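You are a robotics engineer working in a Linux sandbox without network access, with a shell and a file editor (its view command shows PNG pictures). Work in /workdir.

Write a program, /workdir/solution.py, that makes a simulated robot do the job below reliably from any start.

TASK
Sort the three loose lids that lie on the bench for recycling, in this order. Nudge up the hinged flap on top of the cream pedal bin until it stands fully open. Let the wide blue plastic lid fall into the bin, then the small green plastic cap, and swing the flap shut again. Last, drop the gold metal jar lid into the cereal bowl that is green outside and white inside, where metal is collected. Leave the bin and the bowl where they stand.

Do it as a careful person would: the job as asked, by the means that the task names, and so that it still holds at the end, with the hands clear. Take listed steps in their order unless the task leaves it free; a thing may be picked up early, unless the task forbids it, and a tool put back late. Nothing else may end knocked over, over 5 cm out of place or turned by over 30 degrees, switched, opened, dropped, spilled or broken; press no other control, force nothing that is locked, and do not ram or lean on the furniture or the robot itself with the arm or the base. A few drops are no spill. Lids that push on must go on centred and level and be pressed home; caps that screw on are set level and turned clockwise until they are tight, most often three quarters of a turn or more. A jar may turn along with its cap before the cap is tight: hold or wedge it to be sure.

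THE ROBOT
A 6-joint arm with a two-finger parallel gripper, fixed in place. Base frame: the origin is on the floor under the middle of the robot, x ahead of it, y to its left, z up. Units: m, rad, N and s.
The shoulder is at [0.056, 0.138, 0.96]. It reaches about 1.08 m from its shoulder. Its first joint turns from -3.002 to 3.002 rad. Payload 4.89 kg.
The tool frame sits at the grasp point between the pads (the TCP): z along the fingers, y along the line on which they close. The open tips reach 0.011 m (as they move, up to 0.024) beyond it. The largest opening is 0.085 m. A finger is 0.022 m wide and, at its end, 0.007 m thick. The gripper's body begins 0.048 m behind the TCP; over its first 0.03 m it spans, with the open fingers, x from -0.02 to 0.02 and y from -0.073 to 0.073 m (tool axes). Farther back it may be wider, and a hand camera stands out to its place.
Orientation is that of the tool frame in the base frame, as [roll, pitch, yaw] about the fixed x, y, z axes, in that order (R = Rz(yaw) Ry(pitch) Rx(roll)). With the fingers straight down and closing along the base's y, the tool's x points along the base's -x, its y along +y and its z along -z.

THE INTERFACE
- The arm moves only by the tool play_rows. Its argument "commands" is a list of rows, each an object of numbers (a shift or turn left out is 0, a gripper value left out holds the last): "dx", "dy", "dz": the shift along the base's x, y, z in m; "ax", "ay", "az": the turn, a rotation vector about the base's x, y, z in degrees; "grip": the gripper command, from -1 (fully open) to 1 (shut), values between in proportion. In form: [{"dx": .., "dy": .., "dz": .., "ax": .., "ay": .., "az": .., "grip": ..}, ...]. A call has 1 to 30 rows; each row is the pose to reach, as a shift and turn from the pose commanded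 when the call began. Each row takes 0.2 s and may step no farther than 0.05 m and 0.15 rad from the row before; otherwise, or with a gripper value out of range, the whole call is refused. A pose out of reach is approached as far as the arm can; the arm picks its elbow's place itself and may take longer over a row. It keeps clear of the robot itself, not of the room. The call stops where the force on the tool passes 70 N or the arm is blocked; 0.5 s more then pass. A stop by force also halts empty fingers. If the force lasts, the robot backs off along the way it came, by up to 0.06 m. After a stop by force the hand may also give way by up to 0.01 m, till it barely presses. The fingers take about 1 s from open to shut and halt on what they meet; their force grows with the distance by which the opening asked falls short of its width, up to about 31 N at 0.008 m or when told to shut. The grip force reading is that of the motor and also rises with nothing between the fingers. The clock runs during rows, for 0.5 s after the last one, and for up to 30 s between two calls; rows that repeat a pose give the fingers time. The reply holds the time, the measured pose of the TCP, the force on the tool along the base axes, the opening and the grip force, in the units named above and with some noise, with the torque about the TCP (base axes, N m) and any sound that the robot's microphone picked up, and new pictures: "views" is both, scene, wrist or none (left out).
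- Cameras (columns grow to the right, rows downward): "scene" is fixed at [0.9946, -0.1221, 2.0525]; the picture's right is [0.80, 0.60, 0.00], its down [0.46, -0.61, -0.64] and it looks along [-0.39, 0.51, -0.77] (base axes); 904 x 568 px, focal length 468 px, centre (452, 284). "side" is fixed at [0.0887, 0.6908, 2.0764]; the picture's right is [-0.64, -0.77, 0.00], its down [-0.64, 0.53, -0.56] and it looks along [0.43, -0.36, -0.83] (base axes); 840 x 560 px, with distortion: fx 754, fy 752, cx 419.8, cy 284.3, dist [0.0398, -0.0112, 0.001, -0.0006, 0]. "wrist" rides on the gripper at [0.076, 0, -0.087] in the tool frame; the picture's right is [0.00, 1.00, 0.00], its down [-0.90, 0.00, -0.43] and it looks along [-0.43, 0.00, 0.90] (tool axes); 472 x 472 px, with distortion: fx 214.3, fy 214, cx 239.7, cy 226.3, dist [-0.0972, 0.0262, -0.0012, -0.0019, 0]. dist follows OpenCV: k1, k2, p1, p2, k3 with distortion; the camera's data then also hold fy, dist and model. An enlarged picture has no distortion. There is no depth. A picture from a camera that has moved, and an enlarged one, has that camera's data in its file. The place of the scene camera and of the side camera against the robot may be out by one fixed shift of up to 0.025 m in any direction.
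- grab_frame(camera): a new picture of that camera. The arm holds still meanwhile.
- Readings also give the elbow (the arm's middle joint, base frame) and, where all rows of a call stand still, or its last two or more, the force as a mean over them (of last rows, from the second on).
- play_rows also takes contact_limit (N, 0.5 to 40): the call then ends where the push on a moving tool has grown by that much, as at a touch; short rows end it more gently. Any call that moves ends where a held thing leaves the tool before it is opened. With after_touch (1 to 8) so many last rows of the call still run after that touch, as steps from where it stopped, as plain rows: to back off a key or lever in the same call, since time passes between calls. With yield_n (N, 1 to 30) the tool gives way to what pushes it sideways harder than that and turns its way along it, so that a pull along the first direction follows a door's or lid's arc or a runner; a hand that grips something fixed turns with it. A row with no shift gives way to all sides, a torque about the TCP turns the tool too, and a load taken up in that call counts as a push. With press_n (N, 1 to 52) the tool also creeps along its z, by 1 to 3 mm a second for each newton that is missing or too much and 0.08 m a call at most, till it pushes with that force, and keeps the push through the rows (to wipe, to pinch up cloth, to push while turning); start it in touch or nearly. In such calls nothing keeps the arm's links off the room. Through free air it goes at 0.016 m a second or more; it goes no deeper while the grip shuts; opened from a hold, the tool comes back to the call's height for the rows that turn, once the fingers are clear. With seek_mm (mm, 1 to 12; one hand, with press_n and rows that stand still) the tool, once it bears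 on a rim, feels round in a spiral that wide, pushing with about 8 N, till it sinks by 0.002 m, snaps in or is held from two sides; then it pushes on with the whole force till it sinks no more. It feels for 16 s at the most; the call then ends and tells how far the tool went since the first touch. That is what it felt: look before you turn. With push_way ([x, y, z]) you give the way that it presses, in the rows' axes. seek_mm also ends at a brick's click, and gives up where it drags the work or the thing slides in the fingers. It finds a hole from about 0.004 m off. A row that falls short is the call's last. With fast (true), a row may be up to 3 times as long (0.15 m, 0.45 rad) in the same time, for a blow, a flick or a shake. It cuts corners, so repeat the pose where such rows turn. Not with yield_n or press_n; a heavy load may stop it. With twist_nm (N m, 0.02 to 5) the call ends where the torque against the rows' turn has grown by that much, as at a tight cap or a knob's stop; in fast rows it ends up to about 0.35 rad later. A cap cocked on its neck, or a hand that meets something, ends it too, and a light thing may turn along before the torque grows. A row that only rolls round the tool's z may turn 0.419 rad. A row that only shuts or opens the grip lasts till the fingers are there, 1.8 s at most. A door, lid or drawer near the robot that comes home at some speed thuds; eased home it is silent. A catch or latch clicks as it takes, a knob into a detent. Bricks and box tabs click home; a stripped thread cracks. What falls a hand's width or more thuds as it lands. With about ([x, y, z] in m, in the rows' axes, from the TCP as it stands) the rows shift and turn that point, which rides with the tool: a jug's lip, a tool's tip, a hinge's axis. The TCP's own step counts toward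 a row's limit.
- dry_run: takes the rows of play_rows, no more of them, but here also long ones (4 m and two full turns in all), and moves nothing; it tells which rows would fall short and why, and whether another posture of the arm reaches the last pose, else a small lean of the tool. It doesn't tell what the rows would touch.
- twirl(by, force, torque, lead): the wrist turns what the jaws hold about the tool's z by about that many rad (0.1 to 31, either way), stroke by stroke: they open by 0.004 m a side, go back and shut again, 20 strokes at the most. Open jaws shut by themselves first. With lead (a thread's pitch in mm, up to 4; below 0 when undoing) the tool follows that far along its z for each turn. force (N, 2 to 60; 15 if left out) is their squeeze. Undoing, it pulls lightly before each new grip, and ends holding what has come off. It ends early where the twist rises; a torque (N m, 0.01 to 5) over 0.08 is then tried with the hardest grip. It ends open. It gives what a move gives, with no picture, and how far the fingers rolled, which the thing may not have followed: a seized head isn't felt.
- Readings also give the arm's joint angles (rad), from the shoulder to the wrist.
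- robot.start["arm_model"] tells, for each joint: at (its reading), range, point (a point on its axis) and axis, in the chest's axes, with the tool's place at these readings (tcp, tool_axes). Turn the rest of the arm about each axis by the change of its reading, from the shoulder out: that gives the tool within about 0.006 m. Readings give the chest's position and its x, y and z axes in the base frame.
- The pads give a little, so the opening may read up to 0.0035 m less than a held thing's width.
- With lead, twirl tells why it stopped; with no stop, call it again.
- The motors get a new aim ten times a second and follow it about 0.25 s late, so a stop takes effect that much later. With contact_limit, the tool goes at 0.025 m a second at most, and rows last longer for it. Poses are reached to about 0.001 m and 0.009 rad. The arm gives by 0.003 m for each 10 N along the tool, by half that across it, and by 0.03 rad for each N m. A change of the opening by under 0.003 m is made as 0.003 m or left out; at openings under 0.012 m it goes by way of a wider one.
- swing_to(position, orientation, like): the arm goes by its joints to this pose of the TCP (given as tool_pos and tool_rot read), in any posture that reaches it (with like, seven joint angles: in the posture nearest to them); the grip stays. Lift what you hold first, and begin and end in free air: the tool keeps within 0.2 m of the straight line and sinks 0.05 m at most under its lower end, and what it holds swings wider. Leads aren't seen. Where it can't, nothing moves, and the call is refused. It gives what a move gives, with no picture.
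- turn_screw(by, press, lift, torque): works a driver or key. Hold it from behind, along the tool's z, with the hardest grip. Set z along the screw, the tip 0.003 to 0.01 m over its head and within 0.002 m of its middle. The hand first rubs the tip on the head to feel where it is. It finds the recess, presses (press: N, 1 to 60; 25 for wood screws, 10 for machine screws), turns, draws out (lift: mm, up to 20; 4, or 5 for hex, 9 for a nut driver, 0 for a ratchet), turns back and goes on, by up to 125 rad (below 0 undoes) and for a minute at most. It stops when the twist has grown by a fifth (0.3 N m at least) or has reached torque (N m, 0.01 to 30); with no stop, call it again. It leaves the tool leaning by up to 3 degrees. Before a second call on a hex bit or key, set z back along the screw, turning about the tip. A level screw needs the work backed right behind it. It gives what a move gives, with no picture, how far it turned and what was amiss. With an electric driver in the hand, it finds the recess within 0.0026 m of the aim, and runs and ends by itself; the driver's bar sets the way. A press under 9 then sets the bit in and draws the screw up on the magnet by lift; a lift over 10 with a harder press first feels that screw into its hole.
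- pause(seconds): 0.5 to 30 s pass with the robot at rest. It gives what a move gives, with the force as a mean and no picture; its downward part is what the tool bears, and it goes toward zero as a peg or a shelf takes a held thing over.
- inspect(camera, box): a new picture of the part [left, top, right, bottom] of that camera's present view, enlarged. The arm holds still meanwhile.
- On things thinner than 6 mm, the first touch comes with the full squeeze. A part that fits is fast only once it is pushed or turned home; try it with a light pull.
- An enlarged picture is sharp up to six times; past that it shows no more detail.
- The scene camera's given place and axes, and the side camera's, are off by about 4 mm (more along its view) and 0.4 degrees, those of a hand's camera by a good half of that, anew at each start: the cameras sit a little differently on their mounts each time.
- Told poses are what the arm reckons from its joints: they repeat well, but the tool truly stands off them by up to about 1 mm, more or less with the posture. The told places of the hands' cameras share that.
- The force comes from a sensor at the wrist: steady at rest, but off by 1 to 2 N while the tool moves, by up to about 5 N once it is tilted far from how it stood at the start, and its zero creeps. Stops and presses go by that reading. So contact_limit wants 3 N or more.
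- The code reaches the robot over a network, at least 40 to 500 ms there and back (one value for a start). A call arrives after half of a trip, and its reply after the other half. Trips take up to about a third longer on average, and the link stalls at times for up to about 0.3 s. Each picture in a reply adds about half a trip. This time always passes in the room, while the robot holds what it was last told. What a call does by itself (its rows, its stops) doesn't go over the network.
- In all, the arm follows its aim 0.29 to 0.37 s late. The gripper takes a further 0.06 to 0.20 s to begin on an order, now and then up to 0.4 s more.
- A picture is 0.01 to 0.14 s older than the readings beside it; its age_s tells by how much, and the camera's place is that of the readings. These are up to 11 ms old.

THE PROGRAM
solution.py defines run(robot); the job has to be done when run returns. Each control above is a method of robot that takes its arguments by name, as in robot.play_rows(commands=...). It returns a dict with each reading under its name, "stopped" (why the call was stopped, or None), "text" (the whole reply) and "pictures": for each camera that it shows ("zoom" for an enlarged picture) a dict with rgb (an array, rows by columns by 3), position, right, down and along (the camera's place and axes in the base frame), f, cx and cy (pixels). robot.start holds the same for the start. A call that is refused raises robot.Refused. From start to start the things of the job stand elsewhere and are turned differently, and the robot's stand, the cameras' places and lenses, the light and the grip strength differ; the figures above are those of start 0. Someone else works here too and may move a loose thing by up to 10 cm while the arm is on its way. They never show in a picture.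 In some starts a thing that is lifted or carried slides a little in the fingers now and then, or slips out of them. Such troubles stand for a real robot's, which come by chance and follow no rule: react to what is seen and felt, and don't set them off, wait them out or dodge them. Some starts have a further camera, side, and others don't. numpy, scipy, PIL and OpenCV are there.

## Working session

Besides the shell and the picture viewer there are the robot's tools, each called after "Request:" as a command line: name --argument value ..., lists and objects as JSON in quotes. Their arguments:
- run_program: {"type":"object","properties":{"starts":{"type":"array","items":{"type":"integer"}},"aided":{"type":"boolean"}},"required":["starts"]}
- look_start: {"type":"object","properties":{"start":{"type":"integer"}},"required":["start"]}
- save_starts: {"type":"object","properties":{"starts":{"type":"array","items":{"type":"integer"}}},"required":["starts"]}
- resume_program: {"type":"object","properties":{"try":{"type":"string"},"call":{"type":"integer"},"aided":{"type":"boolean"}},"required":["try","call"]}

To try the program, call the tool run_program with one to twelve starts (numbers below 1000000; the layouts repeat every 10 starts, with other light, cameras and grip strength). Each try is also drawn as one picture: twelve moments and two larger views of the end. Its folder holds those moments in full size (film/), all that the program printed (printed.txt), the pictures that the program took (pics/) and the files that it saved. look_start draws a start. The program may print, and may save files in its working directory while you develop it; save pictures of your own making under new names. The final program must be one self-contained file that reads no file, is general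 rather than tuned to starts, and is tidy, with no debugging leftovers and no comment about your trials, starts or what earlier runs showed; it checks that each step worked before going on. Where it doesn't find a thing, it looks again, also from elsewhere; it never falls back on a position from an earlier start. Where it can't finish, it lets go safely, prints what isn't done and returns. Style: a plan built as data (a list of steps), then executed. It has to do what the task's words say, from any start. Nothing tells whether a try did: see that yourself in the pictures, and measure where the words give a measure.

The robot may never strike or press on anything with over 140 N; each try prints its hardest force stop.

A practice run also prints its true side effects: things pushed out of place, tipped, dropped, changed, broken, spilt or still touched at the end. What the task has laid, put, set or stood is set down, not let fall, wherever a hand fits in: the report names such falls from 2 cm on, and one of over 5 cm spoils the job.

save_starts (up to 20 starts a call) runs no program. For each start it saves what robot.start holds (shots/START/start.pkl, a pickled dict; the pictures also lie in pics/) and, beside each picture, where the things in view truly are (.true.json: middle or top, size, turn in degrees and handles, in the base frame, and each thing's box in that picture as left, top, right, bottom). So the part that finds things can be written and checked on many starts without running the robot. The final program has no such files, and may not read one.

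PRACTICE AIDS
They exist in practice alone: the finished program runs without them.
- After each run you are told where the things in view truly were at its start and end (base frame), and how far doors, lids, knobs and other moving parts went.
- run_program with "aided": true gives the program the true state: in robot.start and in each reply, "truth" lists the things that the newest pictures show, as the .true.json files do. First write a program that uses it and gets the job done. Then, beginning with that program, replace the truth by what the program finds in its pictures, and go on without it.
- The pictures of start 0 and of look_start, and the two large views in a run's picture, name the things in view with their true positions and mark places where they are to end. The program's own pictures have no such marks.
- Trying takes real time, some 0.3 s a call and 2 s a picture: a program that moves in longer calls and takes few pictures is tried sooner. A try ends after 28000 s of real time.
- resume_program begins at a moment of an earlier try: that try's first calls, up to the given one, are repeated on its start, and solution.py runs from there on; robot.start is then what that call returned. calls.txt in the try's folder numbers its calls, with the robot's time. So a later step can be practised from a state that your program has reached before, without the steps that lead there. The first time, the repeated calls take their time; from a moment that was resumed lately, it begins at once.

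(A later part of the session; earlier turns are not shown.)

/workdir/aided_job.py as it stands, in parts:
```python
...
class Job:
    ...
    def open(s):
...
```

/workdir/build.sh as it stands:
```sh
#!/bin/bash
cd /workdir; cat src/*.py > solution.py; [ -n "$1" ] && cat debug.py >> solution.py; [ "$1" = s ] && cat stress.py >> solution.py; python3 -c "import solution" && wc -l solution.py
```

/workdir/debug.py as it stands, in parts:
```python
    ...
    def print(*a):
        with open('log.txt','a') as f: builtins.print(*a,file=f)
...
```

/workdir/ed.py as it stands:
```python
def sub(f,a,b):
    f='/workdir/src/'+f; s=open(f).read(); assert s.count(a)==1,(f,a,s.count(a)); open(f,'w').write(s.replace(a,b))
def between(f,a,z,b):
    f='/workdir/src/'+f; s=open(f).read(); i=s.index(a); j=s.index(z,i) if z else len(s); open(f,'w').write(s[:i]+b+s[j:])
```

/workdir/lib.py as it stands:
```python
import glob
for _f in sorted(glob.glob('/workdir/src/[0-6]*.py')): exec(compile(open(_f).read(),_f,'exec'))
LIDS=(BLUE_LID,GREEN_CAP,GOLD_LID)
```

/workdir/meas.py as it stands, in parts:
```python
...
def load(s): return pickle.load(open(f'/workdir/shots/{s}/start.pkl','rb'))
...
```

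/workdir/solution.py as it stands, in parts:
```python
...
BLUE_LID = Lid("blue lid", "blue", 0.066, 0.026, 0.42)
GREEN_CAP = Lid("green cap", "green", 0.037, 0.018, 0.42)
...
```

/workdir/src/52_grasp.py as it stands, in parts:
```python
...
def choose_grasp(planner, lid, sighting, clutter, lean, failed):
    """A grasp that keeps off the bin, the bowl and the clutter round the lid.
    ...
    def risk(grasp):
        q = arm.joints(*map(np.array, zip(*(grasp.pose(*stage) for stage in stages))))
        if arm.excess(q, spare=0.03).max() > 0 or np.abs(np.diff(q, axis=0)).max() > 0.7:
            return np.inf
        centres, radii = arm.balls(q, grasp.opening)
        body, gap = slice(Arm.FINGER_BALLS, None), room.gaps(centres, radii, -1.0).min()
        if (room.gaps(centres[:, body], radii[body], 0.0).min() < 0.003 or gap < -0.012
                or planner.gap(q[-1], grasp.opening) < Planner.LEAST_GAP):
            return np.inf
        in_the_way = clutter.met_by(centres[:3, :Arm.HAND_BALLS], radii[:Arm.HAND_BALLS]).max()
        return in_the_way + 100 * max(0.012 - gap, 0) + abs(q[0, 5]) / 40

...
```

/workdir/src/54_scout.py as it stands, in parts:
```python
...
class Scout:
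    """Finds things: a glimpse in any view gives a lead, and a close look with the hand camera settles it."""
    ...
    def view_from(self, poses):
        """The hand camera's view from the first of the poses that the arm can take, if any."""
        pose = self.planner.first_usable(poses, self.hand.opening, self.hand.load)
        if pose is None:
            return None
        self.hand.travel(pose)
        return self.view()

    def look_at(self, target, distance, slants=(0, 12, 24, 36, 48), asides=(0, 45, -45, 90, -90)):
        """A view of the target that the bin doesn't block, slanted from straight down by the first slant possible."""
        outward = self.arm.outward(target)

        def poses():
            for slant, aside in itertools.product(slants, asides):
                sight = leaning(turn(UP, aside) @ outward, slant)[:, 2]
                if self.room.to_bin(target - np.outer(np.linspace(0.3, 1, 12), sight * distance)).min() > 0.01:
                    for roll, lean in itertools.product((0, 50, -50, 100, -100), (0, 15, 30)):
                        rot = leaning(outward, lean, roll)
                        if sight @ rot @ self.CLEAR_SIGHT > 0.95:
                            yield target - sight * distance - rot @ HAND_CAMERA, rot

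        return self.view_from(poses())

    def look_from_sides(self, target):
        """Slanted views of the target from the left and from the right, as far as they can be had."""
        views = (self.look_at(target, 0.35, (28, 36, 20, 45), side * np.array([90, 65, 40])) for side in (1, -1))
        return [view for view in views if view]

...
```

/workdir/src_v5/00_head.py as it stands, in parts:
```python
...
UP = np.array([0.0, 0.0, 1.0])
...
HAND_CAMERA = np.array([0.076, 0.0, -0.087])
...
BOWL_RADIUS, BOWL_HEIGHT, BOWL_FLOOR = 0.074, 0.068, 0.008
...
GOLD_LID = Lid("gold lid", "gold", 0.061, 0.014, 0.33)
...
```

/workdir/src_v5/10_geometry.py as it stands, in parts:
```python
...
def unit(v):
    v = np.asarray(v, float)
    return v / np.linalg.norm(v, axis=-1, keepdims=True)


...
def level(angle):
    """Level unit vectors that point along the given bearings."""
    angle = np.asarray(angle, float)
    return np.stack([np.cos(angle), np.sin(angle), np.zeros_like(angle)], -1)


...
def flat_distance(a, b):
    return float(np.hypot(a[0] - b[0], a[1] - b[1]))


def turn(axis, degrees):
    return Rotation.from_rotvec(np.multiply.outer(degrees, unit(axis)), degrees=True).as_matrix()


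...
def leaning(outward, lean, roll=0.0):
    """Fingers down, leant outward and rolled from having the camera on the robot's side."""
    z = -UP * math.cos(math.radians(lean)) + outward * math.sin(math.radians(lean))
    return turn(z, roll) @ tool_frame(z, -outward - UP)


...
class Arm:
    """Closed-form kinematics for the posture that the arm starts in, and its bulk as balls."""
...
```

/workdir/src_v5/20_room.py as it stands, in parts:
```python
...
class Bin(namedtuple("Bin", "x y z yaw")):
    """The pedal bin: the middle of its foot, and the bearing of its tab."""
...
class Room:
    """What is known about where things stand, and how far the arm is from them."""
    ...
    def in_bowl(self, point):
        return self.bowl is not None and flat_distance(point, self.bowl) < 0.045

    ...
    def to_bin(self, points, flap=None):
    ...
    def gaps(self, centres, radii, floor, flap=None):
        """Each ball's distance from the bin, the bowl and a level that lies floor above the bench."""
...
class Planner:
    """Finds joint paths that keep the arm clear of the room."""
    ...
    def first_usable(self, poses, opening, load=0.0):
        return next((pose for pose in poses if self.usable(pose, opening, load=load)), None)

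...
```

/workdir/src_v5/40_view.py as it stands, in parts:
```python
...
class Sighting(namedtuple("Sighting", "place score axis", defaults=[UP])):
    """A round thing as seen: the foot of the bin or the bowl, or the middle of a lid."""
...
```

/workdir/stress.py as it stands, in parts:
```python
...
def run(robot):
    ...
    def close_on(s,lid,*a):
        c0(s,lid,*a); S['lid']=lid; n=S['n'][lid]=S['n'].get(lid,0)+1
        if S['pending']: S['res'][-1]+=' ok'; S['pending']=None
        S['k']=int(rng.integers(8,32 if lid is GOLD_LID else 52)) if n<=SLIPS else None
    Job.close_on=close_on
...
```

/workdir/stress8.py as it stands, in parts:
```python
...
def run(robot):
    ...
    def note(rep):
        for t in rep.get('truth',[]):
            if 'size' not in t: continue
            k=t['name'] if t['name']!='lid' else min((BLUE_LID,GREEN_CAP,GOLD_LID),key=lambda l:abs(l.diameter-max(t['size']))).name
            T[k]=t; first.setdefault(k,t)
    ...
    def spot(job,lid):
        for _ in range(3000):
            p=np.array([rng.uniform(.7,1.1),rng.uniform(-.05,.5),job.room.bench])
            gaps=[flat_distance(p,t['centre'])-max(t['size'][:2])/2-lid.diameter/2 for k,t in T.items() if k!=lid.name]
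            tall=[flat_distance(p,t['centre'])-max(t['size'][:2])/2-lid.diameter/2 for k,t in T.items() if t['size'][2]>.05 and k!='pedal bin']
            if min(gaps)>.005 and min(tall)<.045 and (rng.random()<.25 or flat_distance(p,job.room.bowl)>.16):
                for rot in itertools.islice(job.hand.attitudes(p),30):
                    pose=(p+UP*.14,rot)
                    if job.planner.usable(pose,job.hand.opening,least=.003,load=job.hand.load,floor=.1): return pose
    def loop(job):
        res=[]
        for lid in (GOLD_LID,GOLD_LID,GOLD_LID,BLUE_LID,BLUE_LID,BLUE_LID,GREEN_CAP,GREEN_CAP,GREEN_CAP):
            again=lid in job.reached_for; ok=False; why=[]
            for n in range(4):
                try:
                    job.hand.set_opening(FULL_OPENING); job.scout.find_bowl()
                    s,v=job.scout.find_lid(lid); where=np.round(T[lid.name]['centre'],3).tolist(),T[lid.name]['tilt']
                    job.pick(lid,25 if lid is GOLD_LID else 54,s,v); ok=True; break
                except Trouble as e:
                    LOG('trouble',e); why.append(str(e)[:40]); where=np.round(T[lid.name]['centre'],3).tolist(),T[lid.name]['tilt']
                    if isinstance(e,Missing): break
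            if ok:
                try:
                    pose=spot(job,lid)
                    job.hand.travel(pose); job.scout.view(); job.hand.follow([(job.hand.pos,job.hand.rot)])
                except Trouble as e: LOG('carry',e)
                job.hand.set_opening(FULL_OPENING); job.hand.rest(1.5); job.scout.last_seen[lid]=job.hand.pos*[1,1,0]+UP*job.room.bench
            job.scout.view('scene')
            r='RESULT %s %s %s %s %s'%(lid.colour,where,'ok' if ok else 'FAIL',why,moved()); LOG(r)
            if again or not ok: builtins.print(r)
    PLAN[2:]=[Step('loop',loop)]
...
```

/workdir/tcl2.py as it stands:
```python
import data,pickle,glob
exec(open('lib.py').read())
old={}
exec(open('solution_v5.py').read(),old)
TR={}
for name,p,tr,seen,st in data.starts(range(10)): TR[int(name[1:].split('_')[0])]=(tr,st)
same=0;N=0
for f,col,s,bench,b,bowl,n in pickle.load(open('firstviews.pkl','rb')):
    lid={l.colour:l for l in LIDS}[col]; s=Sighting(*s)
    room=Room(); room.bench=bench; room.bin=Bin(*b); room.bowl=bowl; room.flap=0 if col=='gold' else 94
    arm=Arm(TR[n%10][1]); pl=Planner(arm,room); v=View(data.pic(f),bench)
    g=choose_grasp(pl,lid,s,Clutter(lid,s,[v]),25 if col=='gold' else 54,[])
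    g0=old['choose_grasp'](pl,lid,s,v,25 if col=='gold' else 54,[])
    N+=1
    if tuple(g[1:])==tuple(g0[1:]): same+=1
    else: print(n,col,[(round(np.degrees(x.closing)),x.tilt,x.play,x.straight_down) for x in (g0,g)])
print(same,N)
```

```bash
cd /workdir && python - <<'E'
from ed import *
between('54_scout.py','    def look_at(self','    def look_from_sides','''    def look_at(self, target, distance, slants=(0, 12, 24, 36, 48), asides=(0, 45, -45, 90, -90)):
        """A view of the target past the bin, and the bowl if possible, at the first slant from the vertical to do."""
        room, outward = self.room, self.arm.outward(target)
        sights = [leaning(turn(UP, aside) @ outward, slant)[:, 2] for slant in slants for aside in asides]
        if room.bowl is not None and not room.in_bowl(target):
            sights.sort(key=lambda s: flat_distance(target + s * BOWL_HEIGHT / s[2], room.bowl) < BOWL_RADIUS + 0.025)

        def poses():
            for sight in sights:
                if room.to_bin(target - np.outer(np.linspace(0.3, 1, 12), sight * distance)).min() > 0.01:
                    for roll, lean in itertools.product((0, 50, -50, 100, -100), (0, 15, 30)):
                        rot = leaning(outward, lean, roll)
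                        if sight @ rot @ self.CLEAR_SIGHT > 0.95:
                            yield target - sight * distance - rot @ HAND_CAMERA, rot

        return self.view_from(poses())

''')
sub('52_grasp.py','''        body, gap = slice(Arm.FINGER_BALLS, None), room.gaps(centres, radii, -1.0).min()
''','''        body, carried = slice(Arm.FINGER_BALLS, None), centres[2:, :2].mean(1)
        gap = min(room.gaps(centres, radii, -1.0).min(), room.gaps(carried, 0.4 * lid.diameter, -1.0).min())
''')
E
sed -i 's/A view of the target past the bin, and the bowl if possible, at the first slant from the vertical to do./A view of the target, clear of the bin and if possible of the bowl, at the first slant that will do./' src/54_scout.py
cat > tcl5.py <<'E'
import data,pickle,glob
exec(open('lib.py').read())
st=pickle.load(open('shots/102/start.pkl','rb'))
room=Room(); room.bench=.9; room.bin=Bin(.516,.516,.9,np.radians(135)); room.bowl=np.array([.873,.416,.9])
arm=Arm(st); pl=Planner(arm,room); lid=GOLD_LID
class C:
    def met_by(s,c,r): return np.zeros(3)
class H: robot=None; planner=pl; arm=arm
sc=Scout(H()); sc.view_from=lambda poses: pl.first_usable(poses,.085)
for r in (0,.072,.085,.1,.12):
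    row=[]
    for a in range(0,360,30):
        p=room.bowl+level(np.radians(a))*r+UP*(.007+.008*(r==0))
        ps=sc.look_at(p,.35); s=unit(p-ps[0]-ps[1]@HAND_CAMERA) if ps else None
        hid=ps and flat_distance(p+s*BOWL_HEIGHT/s[2],room.bowl)<BOWL_RADIUS+.025
        try: g=choose_grasp(pl,lid,Sighting(p,.5),C(),25,[]); row.append('%3d/%3d%s%s'%(round(np.degrees(g.closing)),g.tilt,'v' if g.straight_down else '/','h' if hid else ' '))
        except Trouble: row.append('   --   '+('h' if hid else ' '))
    print('%.3f'%r,'|'.join(row))
E
python tcl5.py; python tcl2.py | tail -1
```

```text
0.000    --   h|   --   h|   --   h|   --   h|   --   h|   --   h|   --   h|   --   h|   --   h|   --   h|   --   h|   --   h
0.072    --   h|   --   h|   --   h|   --   h|   --   h|   --   h|120/-36/ |300/ 36/ |324/ 36/ |348/ 36/ |  0/ 54/ |   --   h
0.085    --   h|   --   h|   --   h|   --   h|   --   h|132/-18/ |108/-18/ |300/ 36/ |312/ 36/ |336/ 36/ |348/ 36/ |   --   h
0.100    --   h|   --   h|   --   h|   --   h|   --    |156/-18v |312/ 36/ |108/-18/ |132/-18/ |156/-18/ |348/ 54/ |324/ 36/ 
0.120    --    |   --   h|   --   h|   --    |324/ 36/ |312/ 54v |132/-18v |108/-18v |108/-18v |144/-18v |336/ 36/ |336/ 54/ 
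67 79
```

```bash
cd /workdir && python - <<'E'
s=open('stress8.py').read()
s=s.replace("k=t['name'] if t['name']!='lid' else","k=t['name']+str(t['centre'][0]>.8 if t['name']=='mug' else '') if t['name']!='lid' else")
a=s.index("            p=np.array([rng"); b=s.index("                for rot in")
s=s[:a]+"            p=job.room.bowl+level(np.radians(rng.uniform(170,290)))*rng.uniform(.08,.115)\n            if True:\n"+s[b:]
s=s.replace("(GOLD_LID,GOLD_LID,GOLD_LID,BLUE_LID,BLUE_LID,BLUE_LID,GREEN_CAP,GREEN_CAP,GREEN_CAP)","[GOLD_LID]*7")
s=s.replace("if again or not ok: builtins.print(r)","if again or not ok: builtins.print(r,'%.3f'%flat_distance(where[0],job.room.bowl))\n            if not ok: break")
open('stress9.py','w').write(s)
E
./build.sh d; cat stress9.py >> solution.py
```

```text
1324 solution.py
```

Request:
run_program --starts '[101,102,104,106,108]' --aided true

```text
start 101: the program ran to its end; ended at 162 s after 89 calls; force stops 0; side effects: none; picture: runs/033_start101/film.png
truly, at the start (base frame, m): pedal bin lid middle [0.623, -0.268, 1.263], turned to -0.0 degrees (shut 0.0, open 94.0); lid middle [0.269, -0.622, 0.913], turned -135.0 degrees; pedal bin middle [0.622, -0.269, 1.072], turned 135.0 degrees; lid middle [0.382, -0.453, 0.909], turned -135.0 degrees; lid middle [0.339, -0.552, 0.907], turned -135.0 degrees; cereal bowl middle [0.61, -0.578, 0.934], turned 126.0 degrees; pedal middle [0.728, -0.163, 0.939], turned to -0.0 degrees (shut 0.0, open 6.0)
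truly, at the end (base frame, m): pedal bin lid middle [0.623, -0.268, 1.263], turned to -0.0 degrees (shut 0.0, open 94.0); lid middle [0.269, -0.622, 0.913], turned -135.0 degrees; pedal bin middle [0.622, -0.269, 1.072], turned 135.0 degrees; lid middle [0.382, -0.453, 0.909], turned -135.0 degrees; lid middle [0.681, -0.943, 0.92], turned 97.0 degrees; cereal bowl middle [0.611, -0.579, 0.934], turned 128.0 degrees; kitchen scale tare button middle [0.614, -0.82, 0.919], slid to -0.0 (shut 0.0, open 0.002); measuring jug middle [0.601, -0.997, 0.972], turned -135.0 degrees; sink stopper middle [0.445, -0.912, 0.917], turned -135.0 degrees; kitchen scale middle [0.714, -0.841, 0.909], turned -135.0 degrees; mug middle [0.304, -0.841, 0.947], turned 65.0 degrees; lid middle [0.481, -1.174, 1.067], turned -135.0 degrees; kettle lid middle [0.845, -0.611, 1.115], turned to -0.0 degrees (shut 0.0, open 82.0); rice jar middle [0.481, -1.174, 0.982], turned -135.0 degrees; kettle base plug middle [0.925, -0.826, 1.06], turned -135.0 degrees; dish brush middle [0.368, -1.089, 0.92], turned -131.0 degrees
truly, parts that move: pedal bin lid turns from 0 (shut) to 94 (open) degrees: -0 at the start, -0 to -0 on the way, -0 at the end; pedal turns from 0 (shut) to 6 (open) degrees: -0 at the start, -0 to -0 on the way, -0 at the end; kettle lid turns from 0 (shut) to 82 (open) degrees: -0 at the start, -0 to -0 on the way, -0 at the end; kitchen scale tare button slides from 0 (shut) to 2 (open) mm: -0 at the start, -0 to -0 on the way, -0 at the end; towel drawer slides from 0 (shut) to 380 (open) mm: 0 at the start, 0 to 0 on the way, 0 at the end; kettle switch turns from 0 (shut) to 14 (open) degrees: 0 at the start, 0 to 0 on the way, 0 at the end; toaster browning dial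 turns from 0 (shut) to 250 (open) degrees: 100 at the start, 100 to 100 on the way, 100 at the end
RESULT gold ([0.532, -0.599, 0.931], 83) ok [] [] 0.081
RESULT gold ([0.681, -0.943, 0.92], 152) FAIL ['the gold lid lies where the hand cannot ', 'the gold lid lies where the hand cannot ', 'the gold lid lies where the hand cannot ', 'the gold lid lies where the hand cannot '] [] 0.370
All steps are done.

start 102: the program ran to its end; ended at 433 s after 206 calls; force stops 0; side effects: none; picture: runs/033_start102/film.png
truly, at the start (base frame, m): pedal bin lid middle [0.515, 0.517, 1.263], turned to -0.0 degrees (shut 0.0, open 94.0); lid middle [0.87, 0.163, 0.913], turned -45.0 degrees; pedal bin middle [0.516, 0.516, 1.072], turned -135.0 degrees; lid middle [0.7, 0.276, 0.909], turned -45.0 degrees; lid middle [0.799, 0.233, 0.907], turned -45.0 degrees; cereal bowl middle [0.873, 0.416, 0.934], turned 59.0 degrees
truly, at the end (base frame, m): pedal bin lid middle [0.515, 0.517, 1.263], turned to -0.0 degrees (shut 0.0, open 94.0); lid middle [0.87, 0.163, 0.913], turned -45.0 degrees; pedal bin middle [0.516, 0.516, 1.072], turned -135.0 degrees; lid middle [0.7, 0.276, 0.909], turned -45.0 degrees; lid middle [0.796, 0.338, 0.907], turned 11.0 degrees; cereal bowl middle [0.873, 0.416, 0.934], turned 59.0 degrees; kitchen scale tare button middle [1.067, 0.508, 0.919], slid to -0.0 (shut 0.0, open 0.002); mug middle [0.658, 0.615, 0.947], turned -75.0 degrees; mug middle [1.089, 0.198, 0.947], turned 155.0 degrees; sink stopper middle [1.16, 0.339, 0.917], turned -45.0 degrees; kettle lid middle [0.858, 0.739, 1.115], turned to -0.0 degrees (shut 0.0, open 82.0); kitchen scale middle [1.089, 0.608, 0.909], turned -45.0 degrees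; kettle middle [0.839, 0.759, 1.014], turned 135.0 degrees; kettle base middle [0.861, 0.737, 0.911], turned 135.0 degrees; towel drawer middle [0.559, 0.552, 0.746], slid to 0.0 (shut 0.0, open 0.38); cutlery drawer middle [1.019, 0.093, 0.746], slid to 0.0001 (shut 0.0, open 0.38)
truly, parts that move: pedal bin lid turns from 0 (shut) to 94 (open) degrees: -0 at the start, -0 to -0 on the way, -0 at the end; kettle lid turns from 0 (shut) to 82 (open) degrees: -0 at the start, -0 to -0 on the way, -0 at the end; kitchen scale tare button slides from 0 (shut) to 2 (open) mm: -0 at the start, -0 to -0 on the way, -0 at the end; cutlery drawer slides from 0 (shut) to 380 (open) mm: 0.1 at the start, 0.1 to 0.1 on the way, 0.1 at the end; towel drawer slides from 0 (shut) to 380 (open) mm: 0 at the start, 0 to 0 on the way, 0 at the end; pedal turns from 0 (shut) to 6 (open) degrees: -0 at the start, -0 to -0 on the way, -0 at the end
RESULT gold ([0.956, 0.196, 0.907], 180) ok [] [] 0.239
RESULT gold ([0.762, 0.423, 0.907], 180) ok [] [] 0.110
RESULT gold ([0.848, 0.329, 0.907], 0) ok [] [] 0.093
RESULT gold ([0.741, 0.199, 0.907], 0) ok [] [] 0.256
RESULT gold ([0.913, 0.296, 0.907], 180) ok [] [] 0.130
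RESULT gold ([0.874, 0.326, 0.907], 0) ok [] [] 0.093
All steps are done.

start 104: the program ran to its end; ended at 263 s after 132 calls; force stops 0; side effects: none; picture: runs/033_start104/film.png
truly, at the start (base frame, m): pedal bin lid middle [0.515, 0.446, 1.263], turned to -0.0 degrees (shut 0.0, open 94.0); lid middle [0.87, 0.092, 0.913], turned -45.0 degrees; pedal bin middle [0.516, 0.445, 1.072], turned -135.0 degrees; lid middle [0.7, 0.205, 0.909], turned -45.0 degrees; lid middle [0.799, 0.163, 0.907], turned -45.0 degrees; cereal bowl middle [0.81, 0.347, 0.934], turned -143.0 degrees
truly, at the end (base frame, m): pedal bin lid middle [0.515, 0.446, 1.263], turned to -0.0 degrees (shut 0.0, open 94.0); lid middle [0.87, 0.092, 0.913], turned -45.0 degrees; pedal bin middle [0.516, 0.445, 1.072], turned -135.0 degrees; lid middle [0.7, 0.205, 0.909], turned -45.0 degrees; lid middle [0.831, 0.248, 0.931], turned 91.0 degrees; cereal bowl middle [0.811, 0.348, 0.934], turned -144.0 degrees; teaspoon middle [1.096, -0.177, 0.907], turned -45.0 degrees
truly, parts that move: pedal bin lid turns from 0 (shut) to 94 (open) degrees: -0 at the start, -0 to -0 on the way, -0 at the end; kettle lid turns from 0 (shut) to 82 (open) degrees: -0 at the start, -0 to -0 on the way, -0 at the end; kitchen scale tare button slides from 0 (shut) to 2 (open) mm: -0 at the start, -0 to -0 on the way, -0 at the end; pedal turns from 0 (shut) to 6 (open) degrees: -0 at the start, -0 to -0 on the way, -0 at the end; towel drawer slides from 0 (shut) to 380 (open) mm: 0 at the start, 0 to 0 on the way, 0 at the end; cutlery drawer slides from 0 (shut) to 380 (open) mm: 0.1 at the start, 0.1 to 0.1 on the way, 0.1 at the end
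RESULT gold ([0.696, 0.37, 0.907], 180) ok [] [] 0.119
RESULT gold ([0.831, 0.248, 0.931], 97) FAIL ['the fingers closed to 0.047 m, not on th', 'the fingers closed to 0.047 m, not on th', 'the gold lid is nowhere to be seen'] [] 0.100
All steps are done.

start 106: the program ran to its end; ended at 138 s after 72 calls; force stops 0; side effects: none; picture: runs/033_start106/film.png
truly, at the start (base frame, m): pedal bin lid middle [0.672, 0.05, 1.263], turned to -0.0 degrees (shut 0.0, open 94.0); lid middle [0.73, -0.5, 0.913], turned -90.0 degrees; pedal bin middle [0.672, 0.051, 1.072], turned -10.0 degrees; lid middle [0.69, -0.3, 0.909], turned -90.0 degrees; lid middle [0.73, -0.4, 0.907], turned -90.0 degrees; cereal bowl middle [0.938, -0.405, 0.934], turned -43.0 degrees; pedal middle [0.646, -0.097, 0.939], turned to -0.0 degrees (shut 0.0, open 6.0)
truly, at the end (base frame, m): pedal bin lid middle [0.672, 0.05, 1.263], turned to -0.0 degrees (shut 0.0, open 94.0); lid middle [0.73, -0.5, 0.913], turned -90.0 degrees; pedal bin middle [0.672, 0.051, 1.072], turned -10.0 degrees; lid middle [0.69, -0.3, 0.909], turned -90.0 degrees; lid middle [0.882, -0.479, 0.93], turned -115.0 degrees; cereal bowl middle [0.938, -0.405, 0.934], turned -43.0 degrees; teaspoon middle [0.7, -0.85, 0.907], turned -90.0 degrees; mug middle [0.91, -0.63, 0.947], turned 110.0 degrees
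truly, parts that move: pedal bin lid turns from 0 (shut) to 94 (open) degrees: -0 at the start, -0 to -0 on the way, -0 at the end; pedal turns from 0 (shut) to 6 (open) degrees: -0 at the start, -0 to -0 on the way, -0 at the end; kitchen scale tare button slides from 0 (shut) to 2 (open) mm: -0 at the start, -0 to -0 on the way, -0 at the end; kettle lid turns from 0 (shut) to 82 (open) degrees: -0 at the start, -0 to -0 on the way, -0 at the end; cutlery drawer slides from 0 (shut) to 380 (open) mm: 0.1 at the start, 0.1 to 0.1 on the way, 0.1 at the end; towel drawer slides from 0 (shut) to 380 (open) mm: 0 at the start, 0 to 0 on the way, 0 at the end
RESULT gold ([0.882, -0.479, 0.93], 67) FAIL ['the gold lid is no longer in front of th', 'the gold lid is nowhere to be seen'] ['mugTrue 600mm -130deg'] 0.094
All steps are done.

start 108: the program ran to its end; ended at 221 s after 122 calls; force stops 0; side effects: none; picture: runs/033_start108/film.png
truly, at the start (base frame, m): pedal bin lid middle [0.438, 0.499, 1.263], turned to -0.0 degrees (shut 0.0, open 94.0); lid middle [0.87, 0.163, 0.913], turned -45.0 degrees; pedal bin middle [0.438, 0.5, 1.072], turned 47.0 degrees; lid middle [0.7, 0.276, 0.909], turned -45.0 degrees; lid middle [0.799, 0.233, 0.907], turned -45.0 degrees; cereal bowl middle [0.908, 0.447, 0.934], turned 86.0 degrees; pedal middle [0.547, 0.398, 0.939], turned to -0.0 degrees (shut 0.0, open 6.0)
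truly, at the end (base frame, m): pedal bin lid middle [0.438, 0.499, 1.263], turned to -0.0 degrees (shut 0.0, open 94.0); lid middle [0.867, 0.158, 0.913], turned -45.0 degrees; pedal bin middle [0.438, 0.5, 1.072], turned 47.0 degrees; lid middle [0.7, 0.276, 0.909], turned -45.0 degrees; lid middle [0.835, 0.441, 0.975], turned -27.0 degrees; cereal bowl middle [0.908, 0.447, 0.934], turned 86.0 degrees; mug middle [1.089, 0.198, 0.947], turned 155.0 degrees; teaspoon middle [1.096, -0.106, 0.907], turned -45.0 degrees; breakfast plate middle [1.28, 0.064, 0.912], turned -45.0 degrees
truly, parts that move: pedal bin lid turns from 0 (shut) to 94 (open) degrees: -0 at the start, -0 to -0 on the way, -0 at the end; pedal turns from 0 (shut) to 6 (open) degrees: -0 at the start, -0 to -0 on the way, -0 at the end; kettle lid turns from 0 (shut) to 82 (open) degrees: -0 at the start, -0 to -0 on the way, -0 at the end; kitchen scale tare button slides from 0 (shut) to 2 (open) mm: -0 at the start, -0 to -0 on the way, -0 at the end; towel drawer slides from 0 (shut) to 380 (open) mm: 0 at the start, 0 to 0 on the way, 0 at the end; kettle switch turns from 0 (shut) to 14 (open) degrees: 0 at the start, 0 to 0 on the way, 0 at the end; toaster lever slides from 0 (shut) to 76 (open) mm: -0 at the start, -0 to -0 on the way, -0 at the end; toaster browning dial turns from 0 (shut) to 250 (open) degrees: 100 at the start, 100 to 100 on the way, 100 at the end
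RESULT gold ([0.913, 0.212, 0.907], 0) ok [] [] 0.236
RESULT gold ([0.796, 0.32, 0.907], 180) ok [] [] 0.172
RESULT gold ([0.835, 0.441, 0.975], 180) FAIL ['the gold lid is nowhere to be seen'] [] 0.077
All steps are done.
```

```bash
cd /workdir && ./build.sh s; sed -i 's/^SLIPS=2/SLIPS=1/; s/rng.integers(8,32 if lid is GOLD_LID else 52)/rng.integers(8,30 if lid is GOLD_LID else 34)/' solution.py; tail -3 solution.py
```

```text
1374 solution.py
    for r in S['res']: LOG('RESULT',r)
    builtins.print(sum(' ok' in r for r in S['res']),'ok;',[r for r in S['res'] if ' ok' not in r])
SLIPS=1
```

Request:
run_program --starts '[110,111,113,116,118,119]' --aided true

```text
start 110: the program ran to its end; ended at 438 s after 206 calls; force stops 0; side effects: none; picture: runs/034_start110/film.png
truly, at the start (base frame, m): pedal bin lid middle [0.48, 0.482, 1.263], turned to -0.0 degrees (shut 0.0, open 94.0); lid middle [0.834, 0.127, 0.913], turned -45.0 degrees; pedal bin middle [0.481, 0.481, 1.072], turned -135.0 degrees; lid middle [0.665, 0.24, 0.909], turned -45.0 degrees; lid middle [0.764, 0.198, 0.907], turned -45.0 degrees; cereal bowl middle [0.938, 0.351, 0.934], turned 68.0 degrees
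truly, at the end (base frame, m): pedal bin lid middle [0.48, 0.482, 1.263], turned to -0.0 degrees (shut 0.0, open 94.0); pedal bin middle [0.481, 0.481, 1.072], turned -135.0 degrees; lid middle [0.941, 0.351, 0.915], turned 7.0 degrees; cereal bowl middle [0.938, 0.351, 0.934], turned 68.0 degrees; kitchen scale tare button middle [1.032, 0.473, 0.919], slid to -0.0 (shut 0.0, open 0.002); mug middle [1.054, 0.163, 0.947], turned 155.0 degrees; sink stopper middle [1.124, 0.304, 0.917], turned -45.0 degrees; kettle lid middle [0.823, 0.704, 1.115], turned to -0.0 degrees (shut 0.0, open 82.0); kitchen scale middle [1.054, 0.573, 0.909], turned -45.0 degrees; measuring jug middle [1.209, 0.46, 0.972], turned -45.0 degrees; kettle middle [0.804, 0.724, 1.014], turned 135.0 degrees
truly, parts that move: pedal bin lid turns from 0 (shut) to 94 (open) degrees: -0 at the start, -0 to 94 on the way, -0 at the end; kitchen scale tare button slides from 0 (shut) to 2 (open) mm: -0 at the start, -0 to -0 on the way, -0 at the end; kettle lid turns from 0 (shut) to 82 (open) degrees: -0 at the start, -0 to -0 on the way, -0 at the end; pedal turns from 0 (shut) to 6 (open) degrees: -0 at the start, -0 to -0 on the way, -0 at the end; toaster browning dial turns from 0 (shut) to 250 (open) degrees: 100 at the start, 100 to 100 on the way, 100 at the end; toaster cancel button slides from 0 (shut) to 2 (open) mm: -0 at the start, -0 to -0 on the way, -0 at the end; toaster lever slides from 0 (shut) to 76 (open) mm: -0 at the start, -0 to -0 on the way, -0 at the end; cutlery drawer slides from 0 (shut) to 380 (open) mm: 0.1 at the start, 0.1 to 0.1 on the way, 0.1 at the end
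All steps are done.
3 ok; []

start 111: the program ran to its end; ended at 447 s after 203 calls; force stops 0; side effects: none; picture: runs/034_start111/film.png
truly, at the start (base frame, m): pedal bin lid middle [0.623, -0.268, 1.263], turned to -0.0 degrees (shut 0.0, open 94.0); lid middle [0.269, -0.622, 0.913], turned -135.0 degrees; pedal bin middle [0.622, -0.269, 1.072], turned 135.0 degrees; lid middle [0.382, -0.453, 0.909], turned -135.0 degrees; lid middle [0.339, -0.552, 0.907], turned -135.0 degrees; cereal bowl middle [0.61, -0.578, 0.934], turned 126.0 degrees; pedal middle [0.728, -0.163, 0.939], turned to -0.0 degrees (shut 0.0, open 6.0)
truly, at the end (base frame, m): pedal bin lid middle [0.623, -0.268, 1.263], turned to -0.0 degrees (shut 0.0, open 94.0); pedal bin middle [0.622, -0.269, 1.072], turned 135.0 degrees; lid middle [0.613, -0.58, 0.915], turned -14.0 degrees; cereal bowl middle [0.61, -0.578, 0.934], turned 126.0 degrees; kettle lid middle [0.845, -0.611, 1.115], turned to -0.0 degrees (shut 0.0, open 82.0); kitchen scale tare button middle [0.614, -0.82, 0.919], slid to -0.0 (shut 0.0, open 0.002); mug middle [0.721, -0.41, 0.947], turned -165.0 degrees; kettle middle [0.865, -0.591, 1.014], turned 45.0 degrees; kitchen scale middle [0.714, -0.841, 0.909], turned -135.0 degrees; kettle base middle [0.843, -0.614, 0.911], turned 45.0 degrees; sink stopper middle [0.445, -0.912, 0.917], turned -135.0 degrees; mug middle [0.304, -0.841, 0.947], turned 65.0 degrees; measuring jug middle [0.601, -0.997, 0.972], turned -135.0 degrees; kettle base plug middle [0.925, -0.826, 1.06], turned -135.0 degrees
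truly, parts that move: pedal bin lid turns from 0 (shut) to 94 (open) degrees: -0 at the start, -0 to 94 on the way, -0 at the end; pedal turns from 0 (shut) to 6 (open) degrees: -0 at the start, -0 to -0 on the way, -0 at the end; kettle lid turns from 0 (shut) to 82 (open) degrees: -0 at the start, -0 to -0 on the way, -0 at the end; kitchen scale tare button slides from 0 (shut) to 2 (open) mm: -0 at the start, -0 to -0 on the way, -0 at the end; towel drawer slides from 0 (shut) to 380 (open) mm: 0 at the start, 0 to 0 on the way, 0 at the end; kettle switch turns from 0 (shut) to 14 (open) degrees: 0 at the start, 0 to 0 on the way, 0 at the end; toaster browning dial turns from 0 (shut) to 250 (open) degrees: 100 at the start, 100 to 100 on the way, 100 at the end; toaster cancel button slides from 0 (shut) to 2 (open) mm: -0 at the start, -0 to -0 on the way, -0 at the end
All steps are done.
3 ok; []

start 113: the program ran to its end; ended at 292 s after 153 calls; force stops 0; side effects: cooking oil bottle/cap on the floor; cooking oil bottle/cap was dropped, not set down; picture: runs/034_start113/film.png
truly, at the start (base frame, m): pedal bin lid middle [0.674, 0.132, 1.263], turned to -0.0 degrees (shut 0.0, open 94.0); lid middle [0.73, -0.35, 0.913], turned -90.0 degrees; pedal bin middle [0.674, 0.131, 1.072], turned 176.0 degrees; lid middle [0.69, -0.15, 0.909], turned -90.0 degrees; lid middle [0.73, -0.25, 0.907], turned -90.0 degrees; cereal bowl middle [0.927, -0.249, 0.934], turned 66.0 degrees; pedal middle [0.684, 0.281, 0.939], turned to -0.0 degrees (shut 0.0, open 6.0)
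truly, at the end (base frame, m): pedal bin lid middle [0.664, -0.017, 1.374], turned to 94.0 degrees (shut 0.0, open 94.0); lid middle [0.68, 0.152, 0.937], turned -33.0 degrees; pedal bin middle [0.674, 0.131, 1.072], turned 176.0 degrees; lid middle [0.368, -0.281, 0.009], turned -17.0 degrees; lid middle [0.73, -0.25, 0.907], turned -90.0 degrees; cereal bowl middle [0.927, -0.249, 0.934], turned 66.0 degrees; teaspoon middle [0.7, -0.7, 0.907], turned -90.0 degrees; mug middle [0.91, -0.48, 0.947], turned 110.0 degrees
truly, parts that move: pedal bin lid turns from 0 (shut) to 94 (open) degrees: -0 at the start, -0 to 94 on the way, 94 at the end; pedal turns from 0 (shut) to 6 (open) degrees: -0 at the start, -0 to -0 on the way, -0 at the end; kitchen scale tare button slides from 0 (shut) to 2 (open) mm: -0 at the start, -0 to -0 on the way, -0 at the end; kettle lid turns from 0 (shut) to 82 (open) degrees: -0 at the start, -0 to -0 on the way, -0 at the end; toaster browning dial turns from 0 (shut) to 250 (open) degrees: 100 at the start, 100 to 100 on the way, 100 at the end; toaster cancel button slides from 0 (shut) to 2 (open) mm: -0 at the start, -0 to -0 on the way, -0 at the end; cutlery drawer slides from 0 (shut) to 380 (open) mm: 0.1 at the start, 0.1 to 0.1 on the way, 0.1 at the end; towel drawer slides from 0 (shut) to 380 (open) mm: 0 at the start, 0 to 0 on the way, 0 at the end
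1 ok; ['green from [0.59, -0.13, 1.12] -> [0.37, -0.28, 0.01] t180']

start 116: the program ran to its end; ended at 321 s after 156 calls; force stops 0; side effects: none; picture: runs/034_start116/film.png
truly, at the start (base frame, m): pedal bin lid middle [0.672, 0.05, 1.263], turned to -0.0 degrees (shut 0.0, open 94.0); lid middle [0.73, -0.5, 0.913], turned -90.0 degrees; pedal bin middle [0.672, 0.051, 1.072], turned -10.0 degrees; lid middle [0.69, -0.3, 0.909], turned -90.0 degrees; lid middle [0.73, -0.4, 0.907], turned -90.0 degrees; cereal bowl middle [0.938, -0.405, 0.934], turned -43.0 degrees; pedal middle [0.646, -0.097, 0.939], turned to -0.0 degrees (shut 0.0, open 6.0)
truly, at the end (base frame, m): pedal bin lid middle [0.672, 0.05, 1.263], turned to -0.0 degrees (shut 0.0, open 94.0); pedal bin middle [0.672, 0.051, 1.072], turned -10.0 degrees; lid middle [0.94, -0.407, 0.915], turned -83.0 degrees; cereal bowl middle [0.938, -0.405, 0.934], turned -43.0 degrees; mug middle [0.91, -0.63, 0.947], turned 110.0 degrees; kitchen scale tare button middle [1.114, -0.395, 0.919], slid to -0.0 (shut 0.0, open 0.002); sink stopper middle [1.06, -0.58, 0.917], turned -90.0 degrees; measuring jug middle [1.23, -0.53, 0.972], turned -90.0 degrees; kitchen scale middle [1.2, -0.34, 0.909], turned -90.0 degrees; kettle lid middle [1.129, -0.085, 1.115], turned to -0.0 degrees (shut 0.0, open 82.0)
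truly, parts that move: pedal bin lid turns from 0 (shut) to 94 (open) degrees: -0 at the start, -0 to 94 on the way, -0 at the end; pedal turns from 0 (shut) to 6 (open) degrees: -0 at the start, -0 to -0 on the way, -0 at the end; kitchen scale tare button slides from 0 (shut) to 2 (open) mm: -0 at the start, -0 to -0 on the way, -0 at the end; kettle lid turns from 0 (shut) to 82 (open) degrees: -0 at the start, -0 to -0 on the way, -0 at the end; cutlery drawer slides from 0 (shut) to 380 (open) mm: 0.1 at the start, 0.1 to 0.1 on the way, 0.1 at the end; towel drawer slides from 0 (shut) to 380 (open) mm: 0 at the start, 0 to 0 on the way, 0 at the end
All steps are done.
2 ok; ['gold from [0.94, -0.41, 1.08] -> [0.94, -0.41, 0.92] t0']

start 118: the program ran to its end; ended at 405 s after 200 calls; force stops 0; side effects: none; picture: runs/034_start118/film.png
truly, at the start (base frame, m): pedal bin lid middle [0.438, 0.499, 1.263], turned to -0.0 degrees (shut 0.0, open 94.0); lid middle [0.87, 0.163, 0.913], turned -45.0 degrees; pedal bin middle [0.438, 0.5, 1.072], turned 47.0 degrees; lid middle [0.7, 0.276, 0.909], turned -45.0 degrees; lid middle [0.799, 0.233, 0.907], turned -45.0 degrees; cereal bowl middle [0.908, 0.447, 0.934], turned 86.0 degrees; pedal middle [0.547, 0.398, 0.939], turned to -0.0 degrees (shut 0.0, open 6.0)
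truly, at the end (base frame, m): pedal bin lid middle [0.438, 0.499, 1.263], turned to -0.0 degrees (shut 0.0, open 94.0); pedal bin middle [0.438, 0.5, 1.072], turned 47.0 degrees; lid middle [0.911, 0.449, 0.915], turned -2.0 degrees; cereal bowl middle [0.908, 0.447, 0.934], turned 86.0 degrees; kettle lid middle [0.858, 0.739, 1.115], turned to -0.0 degrees (shut 0.0, open 82.0); kitchen scale tare button middle [1.067, 0.508, 0.919], slid to -0.0 (shut 0.0, open 0.002); kettle middle [0.839, 0.759, 1.014], turned 135.0 degrees; mug middle [0.658, 0.615, 0.947], turned -75.0 degrees; kitchen scale middle [1.089, 0.608, 0.909], turned -45.0 degrees; sink stopper middle [1.16, 0.339, 0.917], turned -45.0 degrees; kettle base middle [0.861, 0.737, 0.911], turned 135.0 degrees; mug middle [1.089, 0.198, 0.947], turned 155.0 degrees; pedal middle [0.547, 0.398, 0.939], turned to -0.0 degrees (shut 0.0, open 6.0); measuring jug middle [1.245, 0.495, 0.972], turned -45.0 degrees; kettle base plug middle [1.073, 0.819, 1.06], turned -45.0 degrees
truly, parts that move: pedal bin lid turns from 0 (shut) to 94 (open) degrees: -0 at the start, -0 to 94 on the way, -0 at the end; pedal turns from 0 (shut) to 6 (open) degrees: -0 at the start, -0 to -0 on the way, -0 at the end; kettle lid turns from 0 (shut) to 82 (open) degrees: -0 at the start, -0 to -0 on the way, -0 at the end; kitchen scale tare button slides from 0 (shut) to 2 (open) mm: -0 at the start, -0 to -0 on the way, -0 at the end; toaster browning dial turns from 0 (shut) to 250 (open) degrees: 100 at the start, 100 to 100 on the way, 100 at the end; toaster lever slides from 0 (shut) to 76 (open) mm: -0 at the start, -0 to -0 on the way, -0 at the end; cutlery drawer slides from 0 (shut) to 380 (open) mm: 0.1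 at the start, 0.1 to 0.1 on the way, 0.1 at the end
All steps are done.
3 ok; []

start 119: the program ran to its end; ended at 495 s after 205 calls; force stops 0; side effects: cooking oil bottle/cap was dropped, not set down; jam jar/cap was dropped, not set down; picture: runs/034_start119/film.png
truly, at the start (base frame, m): pedal bin lid middle [0.445, 0.517, 1.263], turned to -0.0 degrees (shut 0.0, open 94.0); lid middle [0.799, 0.163, 0.913], turned -45.0 degrees; pedal bin middle [0.445, 0.516, 1.072], turned -135.0 degrees; lid middle [0.629, 0.276, 0.909], turned -45.0 degrees; lid middle [0.728, 0.233, 0.907], turned -45.0 degrees; cereal bowl middle [0.849, 0.438, 0.934], turned 42.0 degrees
truly, at the end (base frame, m): pedal bin lid middle [0.445, 0.517, 1.263], turned to -0.0 degrees (shut 0.0, open 94.0); pedal bin middle [0.445, 0.516, 1.072], turned -135.0 degrees; lid middle [0.853, 0.438, 0.915], turned -3.0 degrees; cereal bowl middle [0.849, 0.438, 0.934], turned 42.0 degrees; kitchen scale tare button middle [0.996, 0.508, 0.919], slid to -0.0 (shut 0.0, open 0.002); mug middle [1.018, 0.198, 0.947], turned 155.0 degrees; sink stopper middle [1.089, 0.339, 0.917], turned -45.0 degrees; kettle lid middle [0.788, 0.739, 1.115], turned to -0.0 degrees (shut 0.0, open 82.0); kitchen scale middle [1.018, 0.608, 0.909], turned -45.0 degrees; mug middle [0.587, 0.615, 0.947], turned -75.0 degrees; measuring jug middle [1.174, 0.495, 0.972], turned -45.0 degrees; kettle middle [0.768, 0.759, 1.014], turned 135.0 degrees
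truly, parts that move: pedal bin lid turns from 0 (shut) to 94 (open) degrees: -0 at the start, -0 to 94 on the way, -0 at the end; kettle lid turns from 0 (shut) to 82 (open) degrees: -0 at the start, -0 to -0 on the way, -0 at the end; kitchen scale tare button slides from 0 (shut) to 2 (open) mm: -0 at the start, -0 to -0 on the way, -0 at the end; pedal turns from 0 (shut) to 6 (open) degrees: -0 at the start, -0 to -0 on the way, -0 at the end; toaster browning dial turns from 0 (shut) to 250 (open) degrees: 100 at the start, 100 to 100 on the way, 100 at the end; toaster cancel button slides from 0 (shut) to 2 (open) mm: -0 at the start, -0 to -0 on the way, -0 at the end; toaster lever slides from 0 (shut) to 76 (open) mm: -0 at the start, -0 to -0 on the way, -0 at the end; cutlery drawer slides from 0 (shut) to 380 (open) mm: 0.1 at the start, 0.1 to 0.1 on the way, 0.1 at the end
All steps are done.
3 ok; []
```

```bash
cd /workdir && cat tg6.py; grep -v mouth runs/034_start113/log.txt | cut -c1-160 | sed -n 1,200p | awk '/SLIP green/{print NR}' ; grep -v mouth runs/034_start113/log.txt | cut -c1-160 | grep -B8 -A3 'SLIP green'
```

```text
"""whole job's travels, offline, with noisy estimates"""
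from data import *
from lib import *
import time,sys,collections
T={}
for n,p,tr,seen,st in starts(range(10)): T[int(n[1])]=tr,st
b0=Planner.bend; C=[0]
def bend(s,*a): C[0]+=1; return b0(s,*a)
Planner.bend=bend
def job(lay,i,res,jitter=0):
    rng=np.random.default_rng(100*lay+i)
    ds=sorted(glob.glob('runs/022_start*%d'%lay)+glob.glob('runs/016_start*%d'%lay)); d=ds[i%len(ds)]
    tr,st=T[lay]
    class R: start=st
    j=Job(R); h,room,pl,sc,arm=j.hand,j.room,j.planner,j.scout,j.arm; pl.random=np.random.default_rng(i); t=tr['flap']; name=['']
    def move(poses,*a,**k): h.pos,h.rot=poses[-1]
    def travel(pose):
        C[0]=0
        for k in range(6):
            try: q=pl.route((h.pos,h.rot),pose,h.opening,h.load); break
            except Trouble: q=None
        res[name[0]].append((C[0],k if q is not None else 9,pl.gap(q,h.opening,load=h.load).min()*1e3 if q is not None else 0))
        h.pos,h.rot=pose
    h.move,h.travel=move,travel; sc.view=lambda *a:True
    u=unit(np.cross(UP,t['axis'])); c=np.array(t['pivot'])+u*.126+rng.normal(0,.002,3); foot=np.array([c[0],c[1],.9+rng.normal(0,.002)])
    def do(n,f):
        name[0]=n
        if f() is None and n.startswith('look'): res[n].append((0,8,0))
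    j.rise(); do('lookbin',lambda:sc.look_at_bin(foot)); room.bin=Bin(*foot,bearing(u)+rng.normal(0,.02))
    bowl=np.array(tr['bowl']['centre'][:2]+[.9]); lookbowl=lambda:sc.look_at(bowl+UP*.05,.3,(36,45,24,54))
    do('lookbowl',lookbowl); room.bowl=bowl; do('lookbin2',lambda:sc.look_at_bin(foot))
    f=choose_fork(arm,room,True); h.opening=Fork.OPENING; do('fork',lambda:travel(f.pose(0,f.BACK))); move([f.pose(96,f.BACK)]); room.flap=94+rng.normal()
    def pick(lid,lean):
        h.opening=FULL_OPENING; h.load=0; c=np.array(tr[lid.colour]['centre'])
        fs=sorted(glob.glob(d+'/pics/*_wrist.png')); p=min(fs,key=lambda f:np.linalg.norm(np.array(json.load(open(f[:-4]+'.json'))['position'])-c-UP*.35))
        c=c+rng.normal(0,.002,3)*[1,1,0]
        while jitter:
            n=c+level(rng.uniform(0,7))*rng.uniform(.03,jitter)
            if flat_distance(n,foot)>.123+.05 and flat_distance(n,bowl)>.12: c=n; break
        do('look'+lid.colour,lambda:sc.look_at(c,.35))
        v=View(pic(p),.9); g=choose_grasp(pl,lid,Sighting(c,1),v,lean,[]); h.opening=g.opening
        do('to'+lid.colour,lambda:travel(g.pose(g.BACK,g.RISE))); h.load=lid.diameter/2; h.opening=lid.diameter
    for lid in LIDS[:2]:
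        pick(lid,54); mouth=room.bin.foot+room.bin.front*.02+UP*BIN_HEIGHT
        do('lookmouth'+lid.colour,lambda:sc.view_from((mouth+UP*z,rot) for rot in h.attitudes(mouth) for z in (.06,.08,.1)))
    h.opening=FULL_OPENING; h.load=0; do('lookbin3',lambda:sc.look_at_bin(foot))
    f=choose_fork(arm,room,False); h.opening=Fork.OPENING; do('fork2',lambda:travel(f.pose(room.flap,f.BACK))); move([f.pose(0,f.BACK)]); room.flap=0
    do('lookbowl2',lookbowl); pick(GOLD_LID,25)
    for rot, height in itertools.product(h.attitudes(room.bowl), (0.04, 0.05, 0.06, 0.07, 0.085)):
        above, inside = (room.bowl + UP * 0.2, rot), (room.bowl + UP * height, rot)
        if pl.usable(above, .073) and pl.usable(inside, .073, least=0.005, floor=0): break
    do('tobowl',lambda:travel(above)); h.load=0; do('lookbowl3',lookbowl); do('lookend',lambda:sc.look_at(bowl,.35))
if __name__=='__main__':
  for lay in map(int,sys.argv[3:]):
    res=collections.defaultdict(list)
    for i in range(int(sys.argv[1])):
        try: job(lay,i,res,float(sys.argv[2]))
        except Trouble as e: print(lay,i,e)
    print(lay,' '.join('%s[b%d k%s g%.0f]'%(n,max(x[0] for x in r),''.join(str(x[1]) for x in r if x[1]),min(x[2] for x in r)) for n,r in res.items() if max(x[0] for x in r)>1 or min(x[2] for x in r)<22),flush=True)
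42
      spot_lid [0.694, -0.135, 0.907] 0.69 eye[0.63, -0.6, 2.07]
      spot_lid  eye[0.65, 0.15, 1.44]
      spot_lid  eye[0.4, 0.41, 2.07]
      spot_lid [0.693, -0.149, 0.907] 0.58 eye[0.7, -0.13, 1.26]
      choose_grasp [0.693, -0.149, 0.907] w0.037 cl228 tilt54
      spot_lid [0.691, -0.15, 0.907] 0.63 eye[0.63, -0.09, 1.07]
 216.5 [0.6883, -0.1474, 0.9204] F [-1.9, -0.7, 3.0] w 0.0571 stopped in row 11: the force on the tool changed by as much  []
 219.2 grip [0.683, -0.143, 0.923] 0.036
SLIP green from [0.59, -0.13, 1.12]
 224.8 [0.5507, -0.1147, 1.1525] F [-1.1, -1.0, 2.0] w 0.0564 the held thing left the tool ['heard: thud, thud']
Trying to let the green cap fall into the bin: it slipped out of the fingers.
 227.4 [0.5508, -0.1147, 1.1526] F [-0.6, -1.0, 1.8] w 0.0564  ['heard: thud']
```

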